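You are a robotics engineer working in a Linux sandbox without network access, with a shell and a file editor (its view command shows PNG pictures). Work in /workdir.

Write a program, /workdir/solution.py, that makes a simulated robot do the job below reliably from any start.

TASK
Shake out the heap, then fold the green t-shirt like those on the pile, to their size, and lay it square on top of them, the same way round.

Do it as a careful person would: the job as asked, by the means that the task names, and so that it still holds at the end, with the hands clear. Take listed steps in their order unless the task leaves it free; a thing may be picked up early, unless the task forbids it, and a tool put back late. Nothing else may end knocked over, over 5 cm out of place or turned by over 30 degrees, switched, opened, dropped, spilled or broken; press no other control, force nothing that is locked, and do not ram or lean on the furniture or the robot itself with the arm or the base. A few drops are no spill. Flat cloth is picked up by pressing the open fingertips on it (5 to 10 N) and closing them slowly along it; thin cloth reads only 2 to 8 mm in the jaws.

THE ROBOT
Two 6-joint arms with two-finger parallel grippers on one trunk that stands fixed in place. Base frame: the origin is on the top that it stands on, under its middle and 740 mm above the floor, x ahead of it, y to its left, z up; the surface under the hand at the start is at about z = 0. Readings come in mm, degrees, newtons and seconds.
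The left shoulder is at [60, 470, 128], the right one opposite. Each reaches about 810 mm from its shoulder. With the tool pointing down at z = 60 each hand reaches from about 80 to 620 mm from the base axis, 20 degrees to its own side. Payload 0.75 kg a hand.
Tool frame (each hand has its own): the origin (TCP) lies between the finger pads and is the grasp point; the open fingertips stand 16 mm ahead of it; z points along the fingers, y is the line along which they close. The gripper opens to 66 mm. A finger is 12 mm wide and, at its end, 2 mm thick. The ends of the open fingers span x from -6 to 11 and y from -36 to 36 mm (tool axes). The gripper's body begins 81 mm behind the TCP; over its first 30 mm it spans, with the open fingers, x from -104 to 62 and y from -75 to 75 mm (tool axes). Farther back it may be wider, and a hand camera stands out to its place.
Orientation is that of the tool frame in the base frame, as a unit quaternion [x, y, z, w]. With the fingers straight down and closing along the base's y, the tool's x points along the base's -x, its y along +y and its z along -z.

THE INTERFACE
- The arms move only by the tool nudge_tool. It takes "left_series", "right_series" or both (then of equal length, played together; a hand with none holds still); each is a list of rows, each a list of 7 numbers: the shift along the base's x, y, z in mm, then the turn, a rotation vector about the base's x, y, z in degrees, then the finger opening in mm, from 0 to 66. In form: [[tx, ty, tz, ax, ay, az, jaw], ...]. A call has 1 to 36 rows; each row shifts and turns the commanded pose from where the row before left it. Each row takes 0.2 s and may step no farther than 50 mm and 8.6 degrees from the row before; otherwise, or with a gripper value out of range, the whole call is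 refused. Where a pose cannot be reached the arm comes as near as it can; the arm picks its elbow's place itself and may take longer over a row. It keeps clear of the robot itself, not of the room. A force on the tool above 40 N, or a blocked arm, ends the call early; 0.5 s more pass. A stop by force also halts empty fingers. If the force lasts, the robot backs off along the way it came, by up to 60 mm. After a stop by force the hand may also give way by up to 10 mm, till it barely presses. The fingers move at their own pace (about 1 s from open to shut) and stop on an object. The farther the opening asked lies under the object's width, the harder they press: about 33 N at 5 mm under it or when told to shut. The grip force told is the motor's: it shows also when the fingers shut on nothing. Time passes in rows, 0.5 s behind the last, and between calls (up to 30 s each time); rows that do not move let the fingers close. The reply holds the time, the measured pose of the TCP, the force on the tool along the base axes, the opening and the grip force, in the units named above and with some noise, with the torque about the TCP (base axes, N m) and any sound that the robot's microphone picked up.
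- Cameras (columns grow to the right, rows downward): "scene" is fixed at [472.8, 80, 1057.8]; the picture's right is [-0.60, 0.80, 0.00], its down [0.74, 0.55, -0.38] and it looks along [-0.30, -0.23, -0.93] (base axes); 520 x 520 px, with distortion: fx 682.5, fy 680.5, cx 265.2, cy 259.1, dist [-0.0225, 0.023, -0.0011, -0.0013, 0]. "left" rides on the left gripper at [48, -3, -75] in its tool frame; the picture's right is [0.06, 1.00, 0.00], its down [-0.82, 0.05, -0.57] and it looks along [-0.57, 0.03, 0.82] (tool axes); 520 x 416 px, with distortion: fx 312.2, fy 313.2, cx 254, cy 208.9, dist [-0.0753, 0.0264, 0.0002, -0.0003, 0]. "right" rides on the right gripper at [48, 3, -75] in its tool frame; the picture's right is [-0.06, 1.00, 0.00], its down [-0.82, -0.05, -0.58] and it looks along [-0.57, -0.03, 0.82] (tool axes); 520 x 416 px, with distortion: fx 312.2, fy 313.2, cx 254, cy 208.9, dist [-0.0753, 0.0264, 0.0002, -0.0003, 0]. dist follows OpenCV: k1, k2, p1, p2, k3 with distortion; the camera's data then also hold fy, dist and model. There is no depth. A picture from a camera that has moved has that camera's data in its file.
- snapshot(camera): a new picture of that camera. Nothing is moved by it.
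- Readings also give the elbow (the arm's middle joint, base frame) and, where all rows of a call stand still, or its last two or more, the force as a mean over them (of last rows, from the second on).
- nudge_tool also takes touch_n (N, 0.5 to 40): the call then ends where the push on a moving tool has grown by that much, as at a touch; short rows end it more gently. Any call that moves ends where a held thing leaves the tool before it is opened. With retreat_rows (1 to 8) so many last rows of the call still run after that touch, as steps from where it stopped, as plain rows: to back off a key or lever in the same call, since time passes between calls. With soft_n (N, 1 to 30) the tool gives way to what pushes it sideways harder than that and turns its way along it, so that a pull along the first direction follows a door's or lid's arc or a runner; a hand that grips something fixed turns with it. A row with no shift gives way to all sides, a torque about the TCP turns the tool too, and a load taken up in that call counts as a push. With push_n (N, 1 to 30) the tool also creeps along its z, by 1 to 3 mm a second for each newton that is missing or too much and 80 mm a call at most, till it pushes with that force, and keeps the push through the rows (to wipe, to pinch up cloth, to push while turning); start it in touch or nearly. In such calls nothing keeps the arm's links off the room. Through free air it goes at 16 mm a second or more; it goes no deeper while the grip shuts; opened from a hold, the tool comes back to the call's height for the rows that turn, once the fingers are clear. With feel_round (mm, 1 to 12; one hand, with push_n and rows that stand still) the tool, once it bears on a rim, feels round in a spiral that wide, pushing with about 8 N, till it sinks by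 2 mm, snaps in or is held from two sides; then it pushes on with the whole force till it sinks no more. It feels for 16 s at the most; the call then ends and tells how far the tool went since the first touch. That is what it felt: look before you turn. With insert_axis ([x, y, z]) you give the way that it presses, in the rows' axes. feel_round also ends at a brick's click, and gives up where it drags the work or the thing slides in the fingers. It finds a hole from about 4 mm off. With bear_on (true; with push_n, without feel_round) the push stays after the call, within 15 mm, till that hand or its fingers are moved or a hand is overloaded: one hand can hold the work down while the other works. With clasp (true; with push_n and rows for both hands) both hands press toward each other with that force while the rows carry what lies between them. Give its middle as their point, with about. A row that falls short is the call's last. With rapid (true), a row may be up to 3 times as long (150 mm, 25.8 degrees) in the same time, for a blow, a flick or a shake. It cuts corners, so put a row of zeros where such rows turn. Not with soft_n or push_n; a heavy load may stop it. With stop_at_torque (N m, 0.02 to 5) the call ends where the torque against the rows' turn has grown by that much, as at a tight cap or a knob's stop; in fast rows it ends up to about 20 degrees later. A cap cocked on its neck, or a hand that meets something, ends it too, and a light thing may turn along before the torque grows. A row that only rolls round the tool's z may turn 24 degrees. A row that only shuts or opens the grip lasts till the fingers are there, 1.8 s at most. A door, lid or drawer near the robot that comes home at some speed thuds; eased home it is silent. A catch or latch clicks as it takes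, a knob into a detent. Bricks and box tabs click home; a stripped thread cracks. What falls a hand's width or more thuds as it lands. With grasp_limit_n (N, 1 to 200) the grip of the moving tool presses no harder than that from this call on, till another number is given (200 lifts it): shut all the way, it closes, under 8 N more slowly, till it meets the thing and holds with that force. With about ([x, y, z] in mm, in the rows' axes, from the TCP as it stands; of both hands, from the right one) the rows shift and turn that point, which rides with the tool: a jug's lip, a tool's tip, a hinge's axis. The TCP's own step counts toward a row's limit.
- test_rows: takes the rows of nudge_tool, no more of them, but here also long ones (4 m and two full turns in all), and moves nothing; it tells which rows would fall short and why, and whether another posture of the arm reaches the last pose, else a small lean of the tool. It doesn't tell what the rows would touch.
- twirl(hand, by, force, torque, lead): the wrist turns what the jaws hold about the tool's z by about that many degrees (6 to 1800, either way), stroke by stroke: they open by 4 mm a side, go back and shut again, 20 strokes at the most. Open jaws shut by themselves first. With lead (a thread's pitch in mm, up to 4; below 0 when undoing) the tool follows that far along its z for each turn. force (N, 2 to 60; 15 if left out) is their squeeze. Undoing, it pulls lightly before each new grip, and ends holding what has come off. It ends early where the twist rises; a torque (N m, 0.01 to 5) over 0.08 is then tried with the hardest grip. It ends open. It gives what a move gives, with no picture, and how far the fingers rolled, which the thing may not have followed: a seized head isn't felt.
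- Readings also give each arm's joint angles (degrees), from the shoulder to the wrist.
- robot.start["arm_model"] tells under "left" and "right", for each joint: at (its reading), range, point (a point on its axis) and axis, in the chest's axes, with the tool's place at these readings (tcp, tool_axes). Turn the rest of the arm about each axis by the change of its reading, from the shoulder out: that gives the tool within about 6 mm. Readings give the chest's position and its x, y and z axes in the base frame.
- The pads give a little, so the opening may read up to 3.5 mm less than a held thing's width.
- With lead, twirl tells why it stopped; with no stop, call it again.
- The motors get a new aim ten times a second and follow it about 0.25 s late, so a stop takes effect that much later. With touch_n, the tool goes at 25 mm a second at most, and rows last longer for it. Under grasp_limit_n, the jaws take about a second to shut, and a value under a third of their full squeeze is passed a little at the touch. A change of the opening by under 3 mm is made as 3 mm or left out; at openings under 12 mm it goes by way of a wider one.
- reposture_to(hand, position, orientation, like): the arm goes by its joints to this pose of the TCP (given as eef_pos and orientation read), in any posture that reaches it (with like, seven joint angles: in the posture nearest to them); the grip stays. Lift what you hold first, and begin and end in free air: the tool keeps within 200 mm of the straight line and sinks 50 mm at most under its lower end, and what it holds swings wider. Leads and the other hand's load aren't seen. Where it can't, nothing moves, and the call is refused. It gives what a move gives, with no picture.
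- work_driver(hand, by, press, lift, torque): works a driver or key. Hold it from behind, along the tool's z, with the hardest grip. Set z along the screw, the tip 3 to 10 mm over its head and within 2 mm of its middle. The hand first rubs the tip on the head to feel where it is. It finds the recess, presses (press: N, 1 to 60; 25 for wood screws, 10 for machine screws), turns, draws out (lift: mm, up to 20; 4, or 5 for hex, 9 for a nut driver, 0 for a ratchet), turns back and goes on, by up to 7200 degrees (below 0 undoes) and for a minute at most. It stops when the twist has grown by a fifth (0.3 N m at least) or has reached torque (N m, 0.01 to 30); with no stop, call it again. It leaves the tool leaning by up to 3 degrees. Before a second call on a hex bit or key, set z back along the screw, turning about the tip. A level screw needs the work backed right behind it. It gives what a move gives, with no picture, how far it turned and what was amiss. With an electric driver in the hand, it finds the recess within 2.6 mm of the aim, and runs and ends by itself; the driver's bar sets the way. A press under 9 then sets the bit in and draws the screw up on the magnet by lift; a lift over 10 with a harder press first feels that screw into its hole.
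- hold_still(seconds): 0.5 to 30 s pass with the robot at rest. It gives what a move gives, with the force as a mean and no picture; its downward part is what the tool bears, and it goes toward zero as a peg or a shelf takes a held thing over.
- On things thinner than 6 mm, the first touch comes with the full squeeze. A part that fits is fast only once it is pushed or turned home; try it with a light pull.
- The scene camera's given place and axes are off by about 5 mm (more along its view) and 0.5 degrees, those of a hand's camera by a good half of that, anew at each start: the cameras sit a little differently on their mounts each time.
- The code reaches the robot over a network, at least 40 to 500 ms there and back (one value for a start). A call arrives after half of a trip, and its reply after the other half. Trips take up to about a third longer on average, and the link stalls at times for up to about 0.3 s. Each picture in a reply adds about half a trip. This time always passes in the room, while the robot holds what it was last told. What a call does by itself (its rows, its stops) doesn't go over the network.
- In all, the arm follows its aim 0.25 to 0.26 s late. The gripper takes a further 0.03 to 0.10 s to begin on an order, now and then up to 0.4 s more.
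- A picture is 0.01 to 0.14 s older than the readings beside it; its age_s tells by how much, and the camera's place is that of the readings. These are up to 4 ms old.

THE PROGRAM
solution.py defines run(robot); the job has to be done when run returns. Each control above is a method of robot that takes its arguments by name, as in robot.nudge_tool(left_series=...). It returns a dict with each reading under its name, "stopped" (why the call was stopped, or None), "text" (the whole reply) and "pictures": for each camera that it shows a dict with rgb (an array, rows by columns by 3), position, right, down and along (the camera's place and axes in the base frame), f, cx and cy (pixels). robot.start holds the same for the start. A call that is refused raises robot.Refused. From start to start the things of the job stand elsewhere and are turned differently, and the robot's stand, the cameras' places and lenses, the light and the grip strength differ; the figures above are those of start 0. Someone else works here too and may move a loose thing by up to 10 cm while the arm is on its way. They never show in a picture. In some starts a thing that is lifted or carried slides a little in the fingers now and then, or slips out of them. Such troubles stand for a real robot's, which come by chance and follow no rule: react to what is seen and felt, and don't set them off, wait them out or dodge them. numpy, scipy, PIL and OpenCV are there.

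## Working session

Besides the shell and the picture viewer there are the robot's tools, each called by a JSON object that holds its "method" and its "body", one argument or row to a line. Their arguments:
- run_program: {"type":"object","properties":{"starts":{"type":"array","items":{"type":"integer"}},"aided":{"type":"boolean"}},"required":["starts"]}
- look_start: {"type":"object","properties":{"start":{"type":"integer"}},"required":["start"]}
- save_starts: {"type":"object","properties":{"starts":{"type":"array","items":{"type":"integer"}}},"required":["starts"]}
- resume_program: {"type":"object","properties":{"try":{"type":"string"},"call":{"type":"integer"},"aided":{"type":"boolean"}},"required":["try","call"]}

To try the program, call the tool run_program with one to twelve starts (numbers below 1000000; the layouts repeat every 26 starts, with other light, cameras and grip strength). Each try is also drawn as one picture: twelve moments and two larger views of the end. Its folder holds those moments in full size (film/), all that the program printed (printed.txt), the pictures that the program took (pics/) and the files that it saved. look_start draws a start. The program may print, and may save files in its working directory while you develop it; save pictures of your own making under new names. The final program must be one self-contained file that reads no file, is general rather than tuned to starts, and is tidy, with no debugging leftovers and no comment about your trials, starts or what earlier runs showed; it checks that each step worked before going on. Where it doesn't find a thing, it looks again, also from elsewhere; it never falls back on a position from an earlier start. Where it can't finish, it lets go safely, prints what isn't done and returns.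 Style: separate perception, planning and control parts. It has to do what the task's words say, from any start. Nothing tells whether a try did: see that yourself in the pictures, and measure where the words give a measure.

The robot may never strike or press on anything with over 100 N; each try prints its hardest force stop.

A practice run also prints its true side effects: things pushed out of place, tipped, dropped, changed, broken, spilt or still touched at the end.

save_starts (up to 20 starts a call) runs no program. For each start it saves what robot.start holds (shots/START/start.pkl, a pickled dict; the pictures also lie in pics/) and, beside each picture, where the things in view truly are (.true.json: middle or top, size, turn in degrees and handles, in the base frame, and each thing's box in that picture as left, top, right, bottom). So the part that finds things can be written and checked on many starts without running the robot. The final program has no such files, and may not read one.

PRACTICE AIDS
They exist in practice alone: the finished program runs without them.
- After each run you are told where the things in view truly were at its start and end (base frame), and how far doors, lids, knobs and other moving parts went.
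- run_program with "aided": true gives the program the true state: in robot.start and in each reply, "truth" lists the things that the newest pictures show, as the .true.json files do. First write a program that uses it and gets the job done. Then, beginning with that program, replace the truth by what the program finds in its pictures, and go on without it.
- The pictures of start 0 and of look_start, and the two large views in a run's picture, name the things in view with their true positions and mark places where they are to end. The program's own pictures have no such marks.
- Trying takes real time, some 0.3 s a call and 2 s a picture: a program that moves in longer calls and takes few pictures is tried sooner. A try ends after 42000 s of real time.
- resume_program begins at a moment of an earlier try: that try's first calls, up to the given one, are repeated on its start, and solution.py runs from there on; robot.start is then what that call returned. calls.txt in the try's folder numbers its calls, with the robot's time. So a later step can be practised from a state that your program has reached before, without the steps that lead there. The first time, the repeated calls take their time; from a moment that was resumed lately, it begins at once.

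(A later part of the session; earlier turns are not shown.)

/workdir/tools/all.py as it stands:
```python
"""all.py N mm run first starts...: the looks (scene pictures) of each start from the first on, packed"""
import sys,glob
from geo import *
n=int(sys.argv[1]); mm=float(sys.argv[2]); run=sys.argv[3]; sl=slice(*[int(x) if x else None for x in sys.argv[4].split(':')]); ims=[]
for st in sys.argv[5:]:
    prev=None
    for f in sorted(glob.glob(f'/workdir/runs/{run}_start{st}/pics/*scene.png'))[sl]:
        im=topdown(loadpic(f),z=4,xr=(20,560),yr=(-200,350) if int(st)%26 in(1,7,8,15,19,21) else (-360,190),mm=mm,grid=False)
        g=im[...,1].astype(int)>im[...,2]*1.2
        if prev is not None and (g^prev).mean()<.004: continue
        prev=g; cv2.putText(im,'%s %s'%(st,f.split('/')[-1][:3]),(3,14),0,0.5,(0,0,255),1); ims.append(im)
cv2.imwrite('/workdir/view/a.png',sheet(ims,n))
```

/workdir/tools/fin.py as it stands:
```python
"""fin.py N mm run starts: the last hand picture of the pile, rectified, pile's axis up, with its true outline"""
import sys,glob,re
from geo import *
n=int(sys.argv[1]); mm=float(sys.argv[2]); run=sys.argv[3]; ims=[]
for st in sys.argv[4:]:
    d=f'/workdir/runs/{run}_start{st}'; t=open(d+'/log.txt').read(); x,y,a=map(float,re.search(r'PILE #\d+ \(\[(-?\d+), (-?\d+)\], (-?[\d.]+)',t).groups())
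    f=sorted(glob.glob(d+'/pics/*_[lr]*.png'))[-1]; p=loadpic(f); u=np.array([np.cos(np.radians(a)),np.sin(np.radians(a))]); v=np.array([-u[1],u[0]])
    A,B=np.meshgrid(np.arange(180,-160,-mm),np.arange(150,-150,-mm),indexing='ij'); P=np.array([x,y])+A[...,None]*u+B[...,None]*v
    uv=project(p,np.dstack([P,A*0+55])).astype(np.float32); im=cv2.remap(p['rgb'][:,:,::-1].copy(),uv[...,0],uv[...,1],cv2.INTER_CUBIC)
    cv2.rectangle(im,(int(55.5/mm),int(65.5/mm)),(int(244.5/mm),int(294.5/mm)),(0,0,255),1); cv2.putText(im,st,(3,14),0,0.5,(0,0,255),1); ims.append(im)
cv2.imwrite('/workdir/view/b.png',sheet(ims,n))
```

View /workdir/view/a.png

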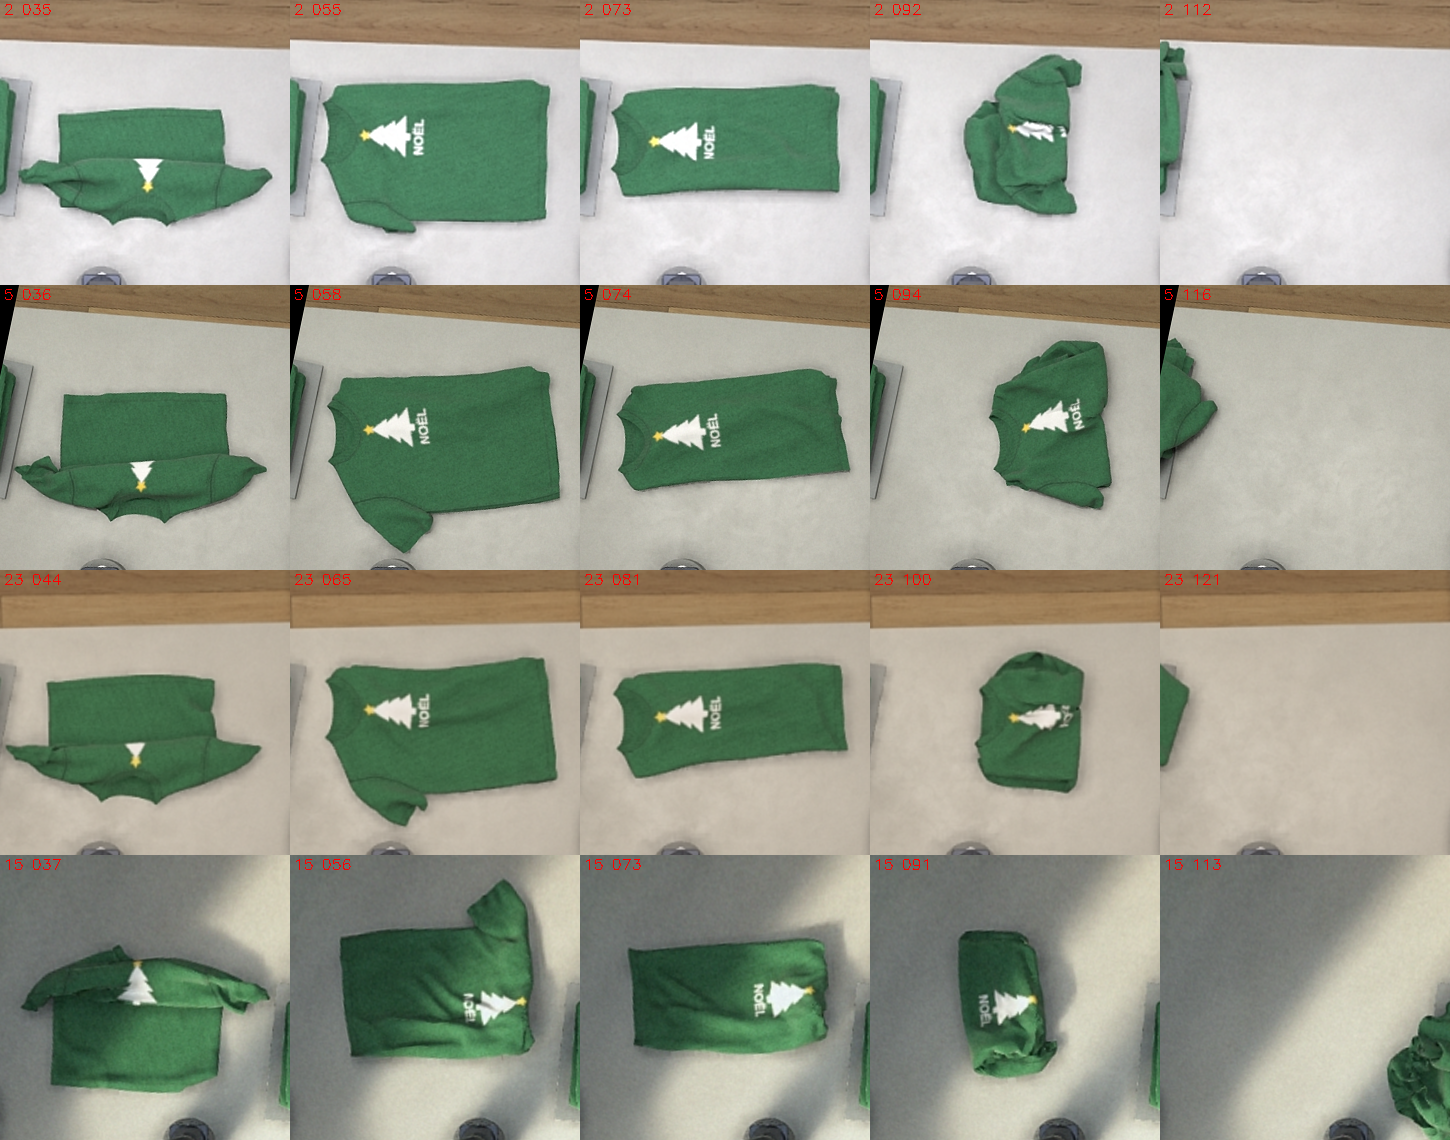

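View /workdir/view/b.png

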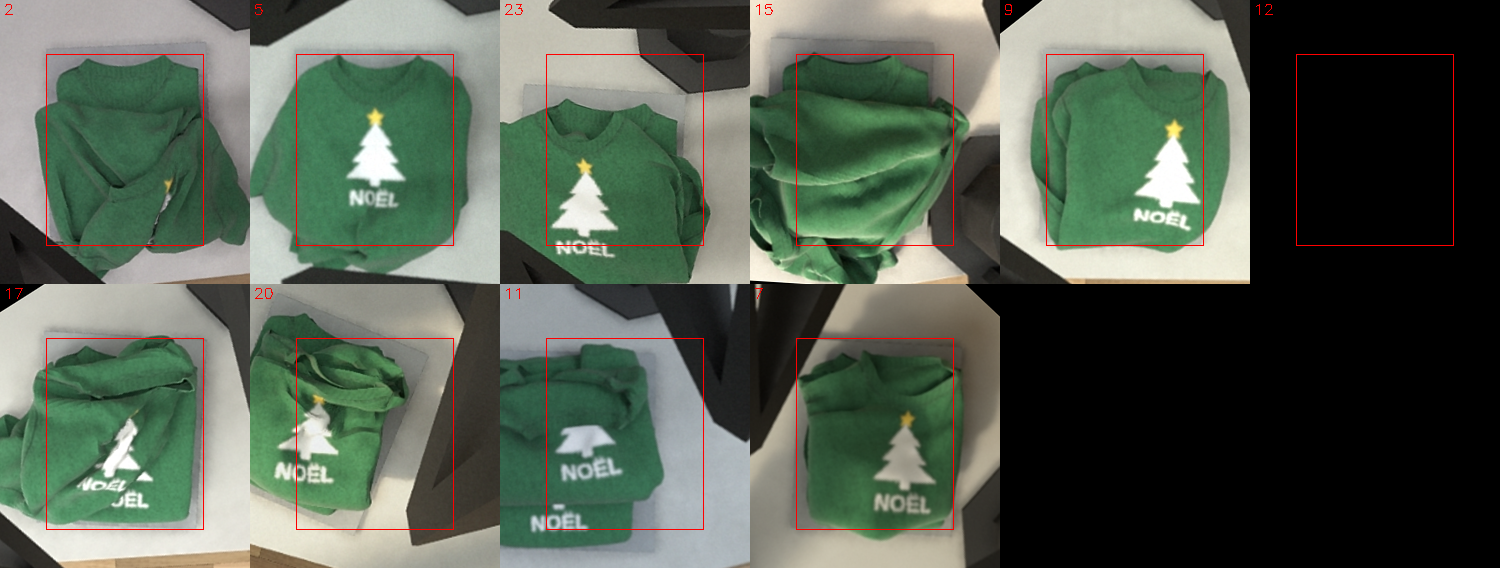

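```bash
cd /workdir/tools; export OMP_NUM_THREADS=1; python all.py 6 2.2 019 3: 17 20 11 7 22 4; cp ../view/a.png ../view/c.png; python all.py 4 1.9 019 3: 9 12
```

```text
(no output)
```

View /workdir/view/c.png

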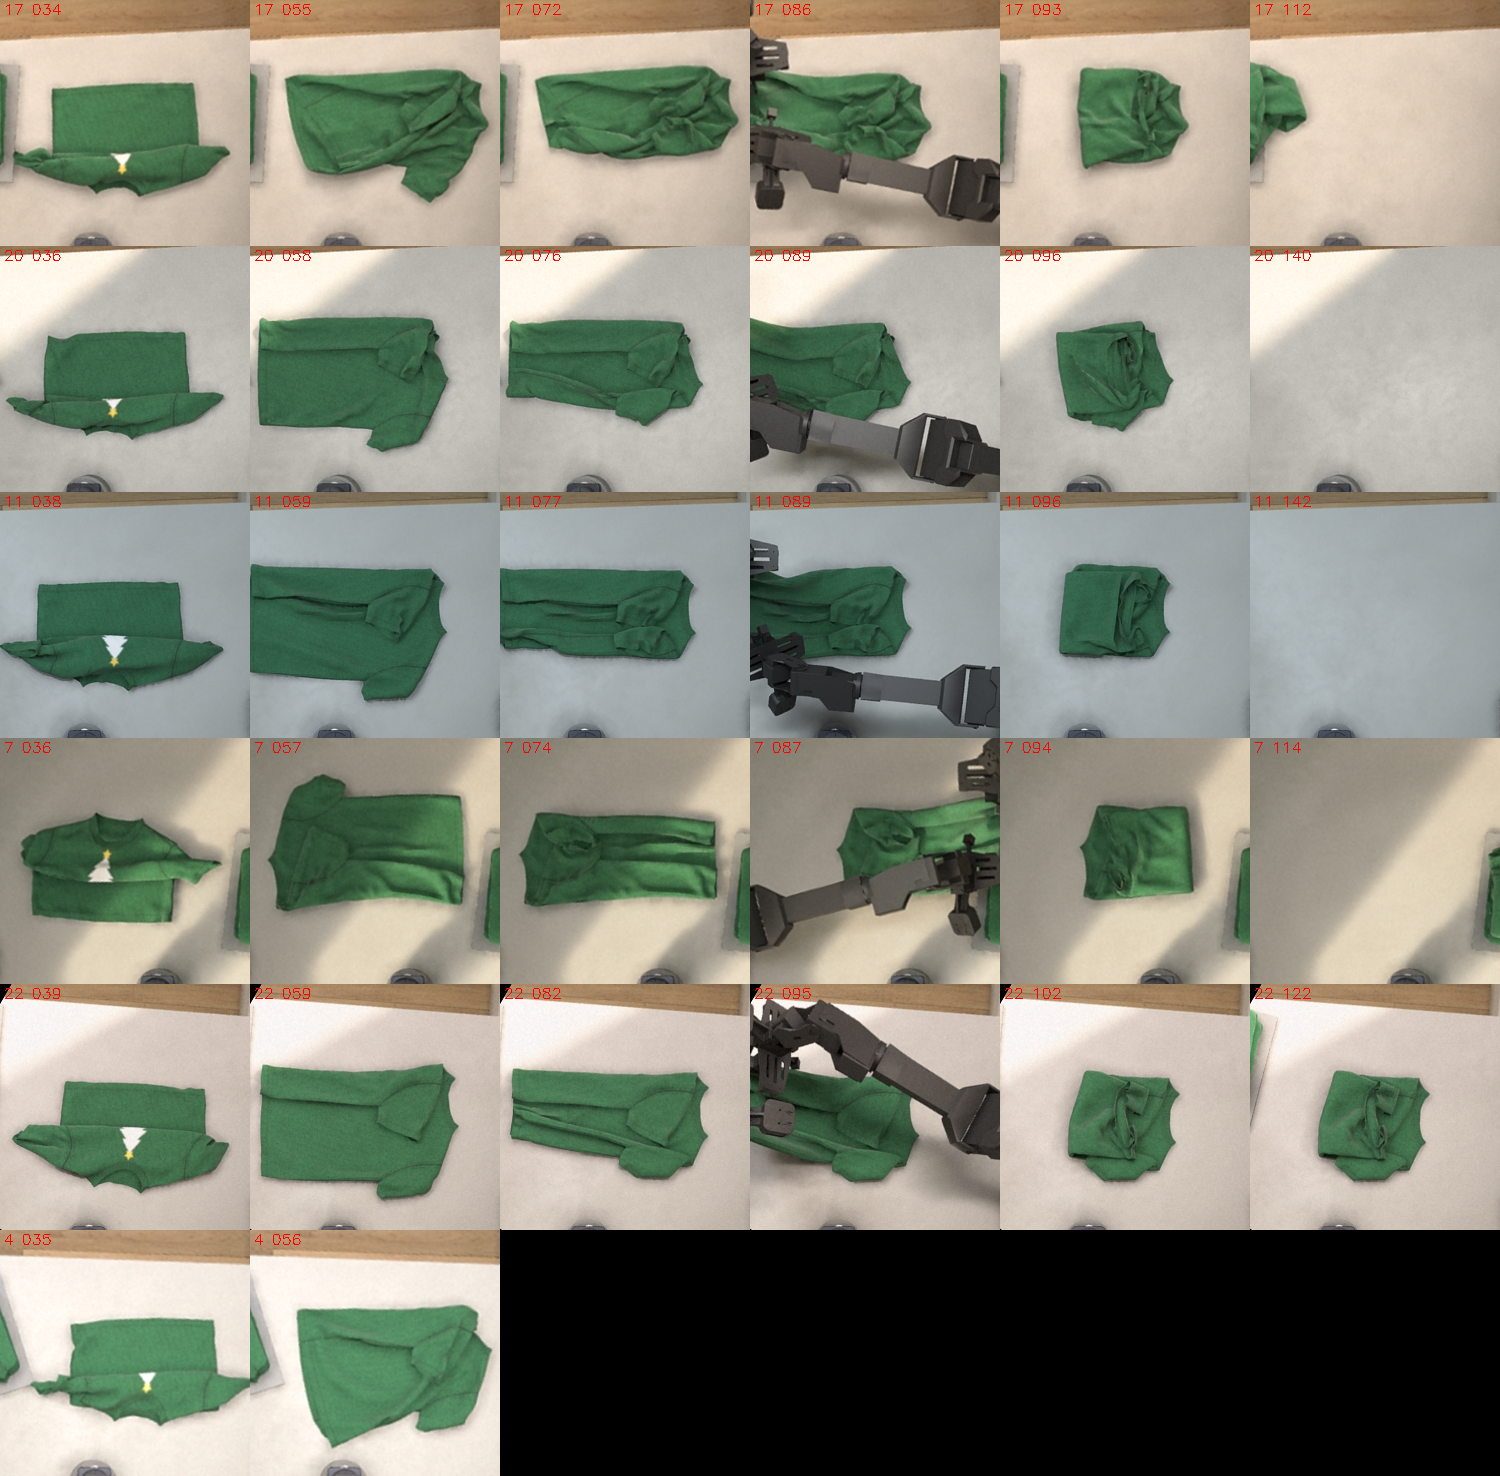

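View /workdir/view/a.png

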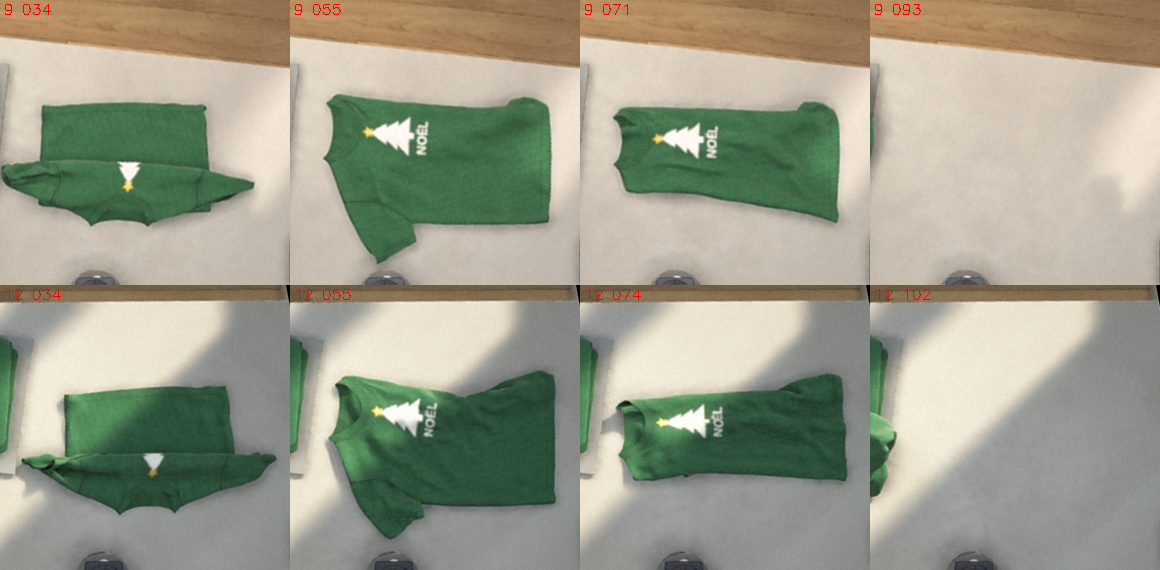

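```bash
cd /workdir/tools; export OMP_NUM_THREADS=1; which gcc g++ cc clang tcc rustc go; python -c "import numba" ; python -c "import mujoco"; for s in 2 5 23 9 12 7 11 20; do echo "== $s"; grep -E "PLAN_|shut" ../runs/019_start$s/log.txt | sed -E 's/ c\[[^]]*\]//g; s/F\[[^]]*\]//g; s/ w[0-9]+ \|/ |/' | awk '/^PLAN/{printf "\n%s", $1; next}{printf " %s/%s", $7, $NF}' | uniq | tr '\n' ' '; echo; done; ls ../runs | grep 017 | tr '\n' ' '
```

```text
== 2
 PLAN_HANG w3.4/w3.8 PLAN_HANG w4.2/w3.8 PLAN_TUCK w4.2/w4.6 PLAN_ROLL w3.4/w4.6 PLAN_TRANSFER PLAN_TRANSFER w3.8/w6.8 
== 5
 PLAN_HANG w3.4/w3.4 PLAN_HANG w4.7/w2.9 PLAN_TUCK w5.0/w2.9 PLAN_ROLL w3.2/w3.4 PLAN_TRANSFER PLAN_TRANSFER w7.9/w3.4 
== 23
 PLAN_HANG w3.7/w3.2 PLAN_HANG w4.4/w3.9 PLAN_TUCK w3.2/w4.6 PLAN_ROLL w4.4/w4.2 PLAN_TRANSFER PLAN_TRANSFER w6.0/w4.8 
== 9
 PLAN_HANG w3.6/w3.4 PLAN_HANG w3.2/w3.6 PLAN_TUCK w4.2/w5.0 PLAN_STACKING PLAN_STACKING w5.0/w6.2 
== 12
 PLAN_HANG w3.6/w3.4 PLAN_HANG w2.0/w3.4 PLAN_TUCK w5.3/w5.0 PLAN_STACKING PLAN_STACKING w6.7/w4.5 
== 7
 PLAN_HANG w1.4/w2.4 PLAN_HANG w5.2/w5.4 PLAN_TURN_IN w2.2/w3.3 PLAN_CROSS_FOLD w5.4/w5.1 PLAN_TRANSFER PLAN_TRANSFER w4.4/w6.7 
== 11
 PLAN_HANG w3.7/w3.1 PLAN_HANG w4.1/w3.1 PLAN_TURN_IN w2.4/w2.0 PLAN_CROSS_FOLD w4.8/w4.4 PLAN_TRANSFER PLAN_PUSH PLAN_TRANSFER w4.4/w5.8 PLAN_PUSH 
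== 20
 PLAN_HANG w3.1/w3.6 PLAN_HANG w6.2/w6.4 PLAN_TURN_IN w2.2/w2.8 PLAN_CROSS_FOLD w2.9/w4.3 PLAN_TRANSFER PLAN_PUSH PLAN_TRANSFER w7.3/w3.6 PLAN_PUSH 
017_start12 017_start14 017_start15 017_start17 017_start2 017_start22 017_start23 017_start24 017_start4 017_start5 017_start7 017_start9 which: no gcc in (/usr/local/sbin:/usr/local/bin:/usr/sbin:/usr/bin:/sbin:/bin)
which: no g++ in (/usr/local/sbin:/usr/local/bin:/usr/sbin:/usr/bin:/sbin:/bin)
which: no cc in (/usr/local/sbin:/usr/local/bin:/usr/sbin:/usr/bin:/sbin:/bin)
which: no clang in (/usr/local/sbin:/usr/local/bin:/usr/sbin:/usr/bin:/sbin:/bin)
which: no tcc in (/usr/local/sbin:/usr/local/bin:/usr/sbin:/usr/bin:/sbin:/bin)
which: no rustc in (/usr/local/sbin:/usr/local/bin:/usr/sbin:/usr/bin:/sbin:/bin)
which: no go in (/usr/local/sbin:/usr/local/bin:/usr/sbin:/usr/bin:/sbin:/bin)
Traceback (most recent call last):
  File "<string>", line 1, in <module>
    import numba
ModuleNotFoundError: No module named 'numba'
```

```bash
cd /workdir/tools; export OMP_NUM_THREADS=1; S=$(ls ../runs | grep 017_ | sed 's/017_start//' | tr '\n' ' '); python fin.py 6 1.2 017 $S; python all.py 6 2.2 017 5:6 $S; python -c "
import cv2,numpy as np
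a=cv2.imread('/workdir/view/a.png');b=cv2.imread('/workdir/view/b.png');w=min(a.shape[1],b.shape[1]);cv2.imwrite('/workdir/view/a.png',np.vstack([a[:,:w],b[:,:w]]))"
```

```text
(no output)
```

View /workdir/view/a.png

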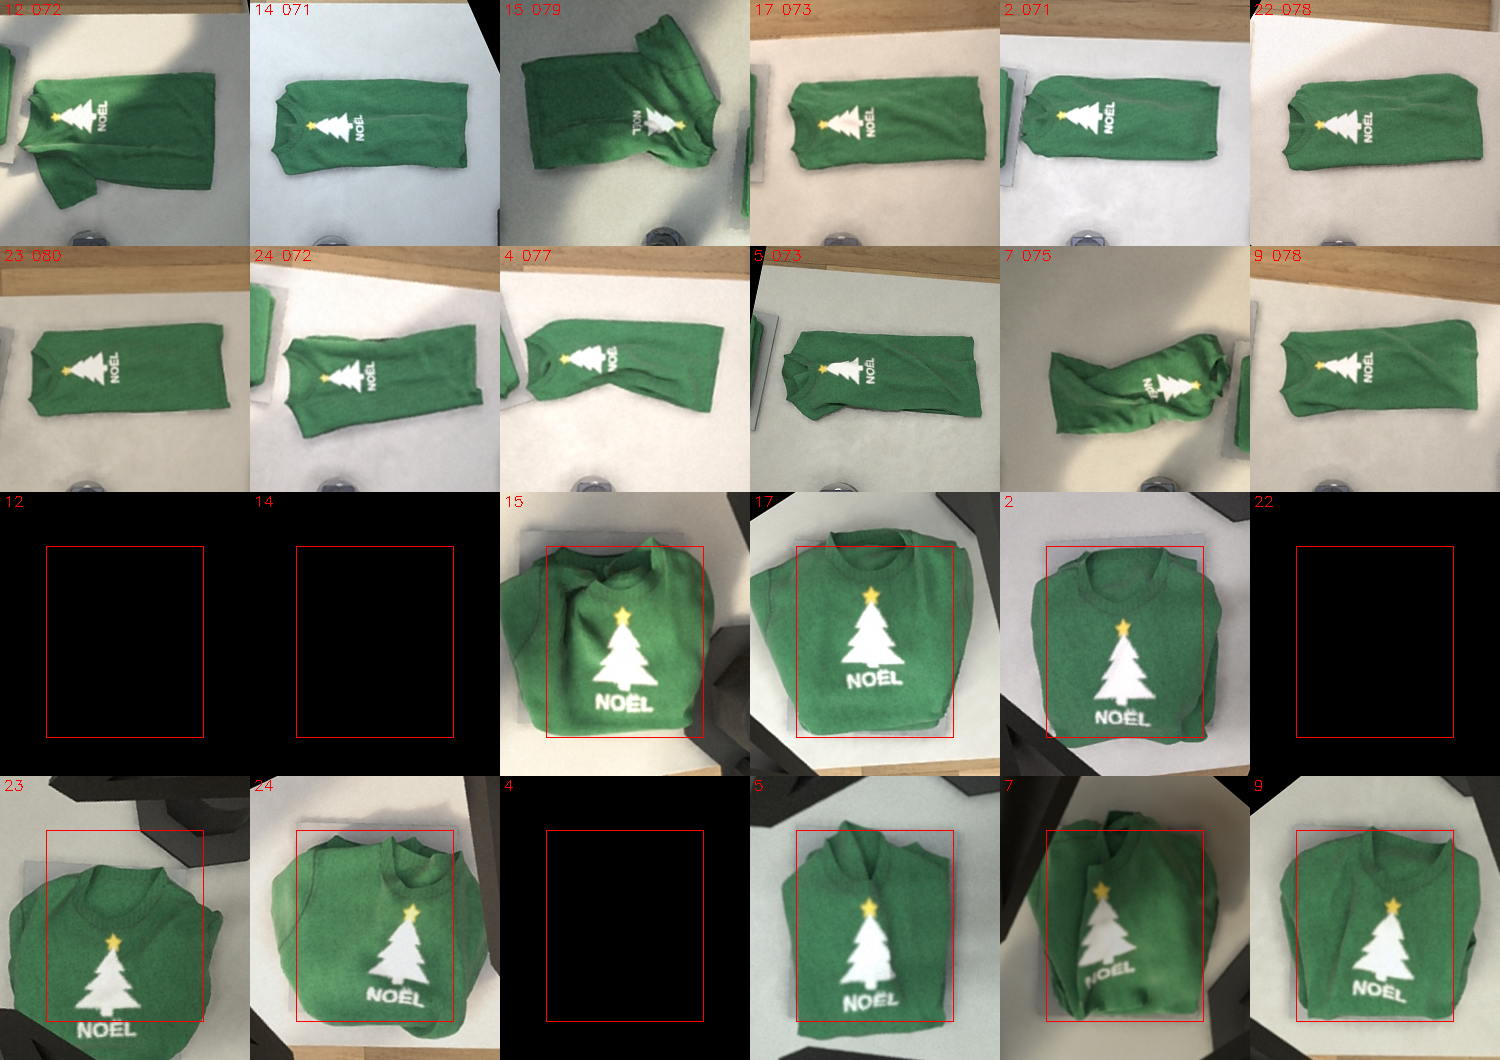

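```bash
cd /workdir
cat src/c_plan.py; sed -n '/PLAN_STACKING/,$p' runs/019_start12/log.txt | cut -c1-260
```

```text
# ----------------------------------------------------------------------------- planning: the arms
# A pose is six numbers: the place of the fingertips, then yaw (the heading of the ridge that the
# fingers pinch up), roll (about that ridge) and tilt (about the line along which they close).

TIP = 16.0
UPPER_ARM, UPPER_ARM_BEND, FOREARM, HAND_LENGTH, FULL_REACH = 305.9, 11.25, 300.0, 216.0, 795.0
HAND_BALLS = np.array([[0, 22, -21, 12], [0, -22, -21, 12], [0, 28, -61, 20], [0, -28, -61, 20],
                       [0, 55, -113, 24], [0, -55, -113, 24], [0, 0, -130, 46], [0, 0, -176, 42],
                       [0, 0, -216, 46], [-60, 0, -131, 26], [-92, 0, -136, 32], [44, 0, -104, 20]], float)
BALL_RADII = np.r_[HAND_BALLS[:, 3], 48, 45, 42, 40, 40, 40]
ROOM_BACK, ROOM_FRONT, ROOM_SIDE = -190, 555, 548
ATTITUDES = np.stack(np.meshgrid(np.arange(0, 360, 15.0), np.arange(-60, 61, 12.0), np.arange(-66, 67, 11.0),
                                 indexing="ij"), -1)
APPROACH, HOVER, PILE_MARGIN = 130, 45, 16
FORBIDDEN = 1e4


def euler(order, *angles):
    return Rotation.from_euler(order, np.stack(angles, -1), degrees=True).as_matrix()


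def axes_of(poses):
    yaw, roll, tilt = np.reshape(poses, (-1, 6))[:, 3:].T
    return euler("ZXY", yaw, roll, 180 - tilt)


def poses_of(tips, axes):
    yaw, roll, pitch = Rotation.from_matrix(axes).as_euler("ZXY", degrees=True).T
    return np.c_[tips, yaw, roll, wrap(180 - pitch)]


def shifted(poses, shift):
    return poses + np.r_[shift, np.zeros(6 - len(shift))]


def gaps(balls, others):
    """The free space between two arms."""
    squares = (balls ** 2).sum(-1)[..., None] + (others ** 2).sum(-1)[..., None, :]
    distance = np.sqrt(abs(squares - 2 * balls @ np.swapaxes(others, -1, -2)))
    return (distance - BALL_RADII[:, None] - BALL_RADII).min((-1, -2))


def tightness(slack):
    """The cost of having only this much room."""
    return np.where(slack < 0, FORBIDDEN - 100 * slack, 3 * np.exp(-np.maximum(slack, 0) / 8))


class Arm:
    """The joints and the bulk of one arm, with its elbow up."""

    def __init__(self, shoulder):
        self.shoulder = np.asarray(shoulder, float)

    def solve(self, poses):
        """The joint angles for poses, balls that enclose the arm, and how far the joints are from their ends."""
        tips, axes = np.reshape(poses, (-1, 6))[:, :3], axes_of(poses)
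        wrist = tips - HAND_LENGTH * axes[:, :, 2] - self.shoulder
        out, reach, swing = norm(wrist[:, :2]), norm(wrist), heading(wrist.T)

        def corner(link, other):
            return np.degrees(np.arccos(np.clip((link ** 2 + reach ** 2 - other ** 2) / (2 * link * reach), -1, 1)))

        slope = heading((wrist[:, 2], out))
        upper, lower = slope - corner(UPPER_ARM, FOREARM), slope + corner(FOREARM, UPPER_ARM)
        hand = np.swapaxes(euler("ZY", swing, lower), 1, 2) @ axes
        lift, elbow_angle = upper - UPPER_ARM_BEND, lower - upper + UPPER_ARM_BEND
        twist, spin = heading(hand[:, :, 2].T), heading((-hand[:, 2, 0], hand[:, 2, 1]))
        bend = np.degrees(np.arccos(np.clip(hand[:, 2, 2], -1, 1)))
        elbow = UPPER_ARM * euler("ZY", swing, upper)[:, :, 2]
        share = np.linspace(0, 0.85, 6)[:, None]
        balls = np.concatenate([tips[:, None] + HAND_BALLS[:, :3] @ np.swapaxes(axes, 1, 2),
                                self.shoulder + elbow[:, None] * (1 - share) + wrist[:, None] * share], 1)
        slack = np.min([596 - reach, (out - 80) / 3, 3 * (68 - lift), 3 * (172 - elbow_angle), 3 * (bend - 17),
                        3 * (122 - bend), 150 - abs(twist), 162 - abs(spin)], axis=0)
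        return np.c_[swing, lift, elbow_angle, twist, bend, spin], balls, slack

    def poses(self, joints):
        swing, lift, elbow_angle, twist, bend, spin = np.reshape(joints, (-1, 6)).T
        forearm = euler("ZY", swing, lift + elbow_angle)
        axes = forearm @ euler("ZYZ", twist, bend, spin)
        wrist = UPPER_ARM * euler("ZY", swing, lift + UPPER_ARM_BEND)[:, :, 2] + FOREARM * forearm[:, :, 2]
        return poses_of(self.shoulder + wrist + HAND_LENGTH * axes[:, :, 2], axes)


@dataclass
class Hold:
    """A pinch and the way that the fingertips are to go with it."""

    track: np.ndarray       # from the pinch to where the cloth is let go
    ridge: float            # the best heading for the pinched ridge
    inward: np.ndarray      # where to try again if the fingers shut on nothing
    jaw: float = 30.0
    turn: object = 0.0      # of the cloth about the vertical, at each point of the track
    lean: object = 0.0      # the level part of the direction that the fingers should point in
    stiffness: float = 1.0  # how much it harms to twist the cloth against the fingers
    sways: tuple = ()       # (index, shift): the hand must be able to move so from that point of the track
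    price: float = 0.0      # what speaks against this hold
    thickest: float = 66.0  # a wider grip has caught layers that are to stay down
    sweep: object = None    # how the opened fingers go on, to brush the released edge down
    blind: bool = False     # no edge of the cloth is near enough to guide the hand


def cheapest_attitudes(costs, stiffness):
    """The cheapest way through the grid of attitudes, one step at most from each stage to the next."""
    prices = (1.0 * stiffness, 0.2 + 0.05 * stiffness ** 2, 0.7 * stiffness)
    totals = [costs[0]]
    for cost in costs[1:]:
        total = totals[-1]
        for axis, price in enumerate(prices):
            index = np.arange(total.shape[axis])
            before, after = (total.take(index + k, axis, mode="clip" if axis else "wrap") for k in (-1, 1))
            total = np.minimum(total, np.minimum(before, after) + price)
        totals.append(total + cost)
    shape = costs[0].shape
    steps = np.array(list(itertools.product((-1, 0, 1), repeat=3)))
    way = [np.argmin(totals[-1])]
    for total in totals[-2::-1]:
        near = np.ravel_multi_index((np.unravel_index(way[-1], shape) + steps).T, shape, mode=("wrap", "clip", "clip"))
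        way.append(near[np.argmin(total.ravel()[near] + abs(steps) @ prices)])
    return totals[-1].min(), way[::-1]


class Options:
    """All attitudes that one hand could have along a hold, and what they cost.

    The stages are the approach, the hover, the points of the track, the sweep and the retreat.
    """

    def __init__(self, planner, hand, hold):
        count = len(hold.track)
        home = planner.arms[hand].shoulder[:2]
        first, last = hold.track[0], hold.track[-1] + (0 if hold.sweep is None else hold.sweep)
        points = np.vstack([first + at(25 * unit(home - first[:2]), APPROACH), first + (0, 0, HOVER),
                            hold.track, last, last + at(15 * unit(home - last[:2]), 70)])
        stage = np.r_[0, 0, np.arange(count), count - 1, count - 1]
        self.poses = np.concatenate(np.broadcast_arrays(points[:, None], ATTITUDES.reshape(-1, 3)), -1)
        self.poses[..., 3] += hold.ridge + np.broadcast_to(hold.turn, count)[stage, None]
        size = self.poses.shape[:2]
        slack, balls = planner.slack(hand, self.poses)
        self.balls = balls.reshape(*size, -1, 3)
        pointing = axes_of(self.poses)[:, :2, 2].reshape(*size, 2)
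        lean = np.broadcast_to(hold.lean, (count, 2))[stage, None]
        self.costs = tightness(slack).reshape(size) + 30 / count * norm(pointing - lean) ** 2
        yaw, roll, tilt = ATTITUDES.reshape(-1, 3).T
        self.costs[2] += (FORBIDDEN * ((roll != 0) | (abs(tilt) > 45)) + (tilt / 22) ** 2
                          + 14 * hold.stiffness * np.sin(np.radians(yaw)) ** 2)
        for index, shift in hold.sways:
            self.costs[2 + index] += tightness(planner.slack(hand, shifted(self.poses[2 + index], shift))[0])
        self.costs[0] += hold.price
        self.stiffness = hold.stiffness

    def choose(self, others=None):
        """The cost, poses and balls of the best way that keeps clear of the other arm."""
        costs = self.costs.copy()
        if others is not None:
            for cost, balls, other in zip(costs, self.balls, others):
                free = cost < FORBIDDEN
                cost[free] += tightness(gaps(balls[free], other) - 14)
        costs[2] += costs[1]
        total, way = cheapest_attitudes(np.delete(costs, 1, 0).reshape(-1, *ATTITUDES.shape[:3]), self.stiffness)
        chosen = np.arange(len(costs)), np.insert(way, 1, way[1])
        return total, self.poses[chosen], self.balls[chosen]


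class Planner:
    """Finds poses and ways that the arms can take without touching each other or the room."""

    def __init__(self, start):
        self.arms = {h: Arm(np.add(start["arm_model"][h]["point"][1], start["chest position"])) for h in HANDS}
        self.pile = None
        self.mounts = {}
        for hand in HANDS:
            axes = Rotation.from_quat(start[hand + "_orientation"]).as_matrix()
            camera = Camera(start["pictures"][hand], True)
            self.mounts[hand] = (camera.position - start[hand + "_eef_pos"]) @ axes - (0, 0, TIP), camera.axes @ axes

    def slack(self, hand, poses):
        """How much room each pose leaves, and the balls that enclose the arm there."""
        _, balls, slack = self.arms[hand].solve(poses)
        plan, low = balls[..., :2], balls[..., 2] - BALL_RADII
        front = ROOM_FRONT
        foot = np.where(low < 30, 105, np.where(low < 190, 65, -999))
        limits = [ROOM_SIDE - abs(plan[..., 1]), plan[..., 0] - ROOM_BACK, norm(plan) - np.where(low < 70, 56, 42),
                  norm(plan - self.arms[hand].shoulder[:2]) - foot]
        if self.pile is not None:
            outside = np.maximum(abs(self.pile.local(plan)) - self.pile.size / 2 - PILE_MARGIN, 0)
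            limits.append(np.hypot(norm(outside), np.maximum(balls[..., 2] - PILE_TOP, 0)))
            front = max(front, self.pile.corners()[:, 0].max() + 130)
        limits.append(front - plan[..., 0])
        return np.min([slack, low[:, 4:].min(1), (np.min(limits, axis=0) - BALL_RADII).min(1)], axis=0), balls

    def rest(self, hand):
        return np.array([330, 440 * SIDE[hand], 220, -6 * SIDE[hand], 0, 0], float)

    def carry(self, holds):
        """The cost of some holds and each hand's poses for them."""
        if any(norm(hold.track - self.arms[hand].shoulder).max() > FULL_REACH for hand, hold in holds.items()):
            return np.inf, {}
        options = {hand: Options(self, hand, hold) for hand, hold in holds.items()}
        ways = {hand: options[hand].choose() for hand in holds}

        def total(ways):
            return sum(way[0] for way in ways.values())

        def in_turn(first, second):
            answer = options[second].choose(ways[first][2])
            lead = options[first].choose(answer[2])
            return {first: lead, second: options[second].choose(lead[2]) if answer[0] >= FORBIDDEN else answer}

        if len(ways) == 2 and total(ways) < FORBIDDEN and gaps(ways["left"][2], ways["right"][2]).min() < 30:
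            ways = min(in_turn(*HANDS), in_turn(*HANDS[::-1]), key=total)
        return total(ways), {hand: way[1] for hand, way in ways.items()}

    def swings(self, hand, start, goal):
        """Some free ways, by the joints, from one pose to another: their detour, poses and balls."""
        arm, share = self.arms[hand], np.linspace(0, 1, 31)[:, None]
        first, last = arm.solve([start, goal])[0]
        floor = np.minimum(np.minimum(start[2] + 250 * share, goal[2] + 250 * (1 - share)) - 6, APPROACH - 6).T
        need = min(0, *self.slack(hand, [start, goal])[0]) - 2
        found = []
        for scales in (np.linspace(0, 1, 60), np.linspace(0.5, 2.5, 600)):
            detours = np.random.default_rng(0).normal(size=(len(scales), 6)) * (12, 10, 14, 14, 18, 14) * scales[:, None]
            poses = arm.poses(first + (last - first) * share + np.sin(np.pi * share) * detours[:, None])
            slack, balls = self.slack(hand, poses)
            poses, slack, balls = (a.reshape(len(scales), len(share), *a.shape[1:]) for a in (poses, slack, balls))
            free = (slack.min(1) > need) & (poses[..., 2] > floor).all(1)
            found += [(norm(detours[i]), poses[i], balls[i]) for i in np.flatnonzero(free)]
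            if found:
                break
        found.sort(key=lambda way: way[0])
        return found[:3] + found[3::max(1, len(found) // 7)]

    def route(self, starts, goals):
        """Poses that bring the empty hands to their goals together, or None."""
        ways = [self.swings(h, starts[h], goals[h]) if h in goals else [(0, None, self.slack(h, starts[h])[1])]
                for h in HANDS]
        best, lowest = None, FORBIDDEN
        for left, right in itertools.product(*ways):
            gap = gaps(left[2], right[2])
            cost = 0.05 * (left[0] + right[0]) + tightness(gap.min() - min(10, gap[0] - 2, gap[-1] - 2))
            if cost < lowest:
                best, lowest = {h: way[1] for h, way in zip(HANDS, (left, right)) if h in goals}, cost
        return best

    def hover(self, hand, point):
        """The most upright pose with the fingertips at this point."""
        poses = np.concatenate(np.broadcast_arrays(point, ATTITUDES.reshape(-1, 3)), -1)
        spin = self.arms[hand].solve(poses)[0][:, 5]
        return poses[np.argmin(tightness(self.slack(hand, poses)[0]) + norm(poses[:, 4:]) / 10 + abs(spin) / 60)]

    def viewpoint(self, hand, points):
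        """The cost and the pose from which the hand's camera sees most of these points from above."""
        place, camera_axes = self.mounts[hand]
        attitudes = ATTITUDES.reshape(-1, 3)
        axes = axes_of(np.c_[0 * attitudes, attitudes])
        middle = points.mean(0)
        homeward = unit(self.arms[hand].shoulder[:2] - middle[:2])
        found = []
        for height, back in itertools.product((280, 340, 400), (-80, 0, 80)):
            eye = middle + at(back * homeward, height)
            poses = np.c_[eye - axes @ place, attitudes]
            local = (points - eye) @ axes @ camera_axes.T
            u, v = np.moveaxis(local[..., :2] / np.maximum(local[..., 2:], 1), -1, 0)
            lost = behind_fingers(1.15 * u, v + 0.05) | (abs(u) > 0.74) | (abs(v) > 0.6)
            cost = tightness(self.slack(hand, poses)[0]) + 20 * lost.mean(1) + abs(back) / 20 + height / 200
            found.append((cost.min(), poses[np.argmin(cost)]))
        return min(found, key=lambda view: view[0])

PLAN_STACKING ([283, -97], 91.7, [427, 199]) ([341, 255], 171.9, [221, 181])
  plan cost 67.0 cpu 1.7 ('l', [324, -110, -28, 0, 22], [466, 287, 52, 12, 0]) ('r', [232, -112, -178, 0, -44], [452, 190, -98, 12, -66])
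  plan cost inf cpu 0.0
PLAN_STACKING ([283, -97], 91.7, [427, 199]) ([340, 250], 171.9, [221, 181])
  plan cost 66.5 cpu 1.8 ('l', [324, -110, -28, 0, 22], [466, 282, 52, 12, 0]) ('r', [232, -112, -178, 0, -44], [452, 185, -98, 12, -66])
  plan cost inf cpu 0.0
  offset #59 [324, -110] [4, 1] exp [10, 2] agree 1.00 [288, 108, 8]
  offset #60 [232, -112] [10, -4] exp [4, -2] agree 0.93 [288, 108, 8]
settle #62 t136.6 w2254 | l [316,-112,11] c[319,-106,12,-28,0,22] F[1,-9,8] w49.6 | r [217,-111,9] c[216,-106,11,-178,0,-44] F[0,-4,4] w50.1
press #63 t137.8 w2301 | l [316,-112,11] c[319,-106,12,-28,0,22] F[1,-8,8] w49.6 | r [217,-109,8] c[216,-106,11,-178,0,-44] F[-2,-6,8] w49.8
  shut #64 t140.2 w2403 | l [316,-112,10] c[319,-106,12,-28,0,22] F[-4,8,9] w6.7 | r [220,-105,7] c[216,-106,11,-178,0,-44] F[-2,-4,11] w4.5
     ! right hand out of reach, approached as far as the arm can: row 28 (row 28: joint 6 at its end (1 is at the shoulder); short by 20.0 mm and 6.0 degrees)
     ! right hand out of reach, approached as far as the arm can: row 1 (row 1: joint 6 at its end (1 is at the shoulder); short by 27.0 mm and 7.0 degrees)
     ! right hand out of reach, approached as far as the arm can: row 1 (row 1: joint 6 at its end (1 is at the shoulder); short by 30.0 mm and 5.0 degrees)
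     ! right hand out of reach, approached as far as the arm can: row 1 (row 1: joint 6 at its end (1 is at the shoulder); short by 29.0 mm and 5.0 degrees)
     ! right hand out of reach, approached as far as the arm can: row 1 (row 1: joint 6 at its end (1 is at the shoulder); short by 29.0 mm and 5.0 degrees)
     ! right hand out of reach, approached as far as the arm can: row 1 (row 1: joint 6 at its end (1 is at the shoulder); short by 28.0 mm and 5.0 degrees)
     ! right hand out of reach, approached as far as the arm can: row 1 (row 1: joint 6 at its end (1 is at the shoulder); short by 28.0 mm and 5.0 degrees)
     ! right hand out of reach, approached as far as the arm can: row 1 (row 1: joint 6 at its end (1 is at the shoulder); short by 29.0 mm and 5.0 degrees)
SETBACK in carry : a pose was out of reach
END #79 pile ([347, 259], 173.0)
     tee own [[236, 177, 25], [247, 333, 49], [262, 237, 59], [245, 220, 50]] neck [205, 285, 1] open 0.2 top 142.0 corners [[345, 274], [178, 340], [161, 174], [264, 136]] sides [160, 180, 167, 110]
```

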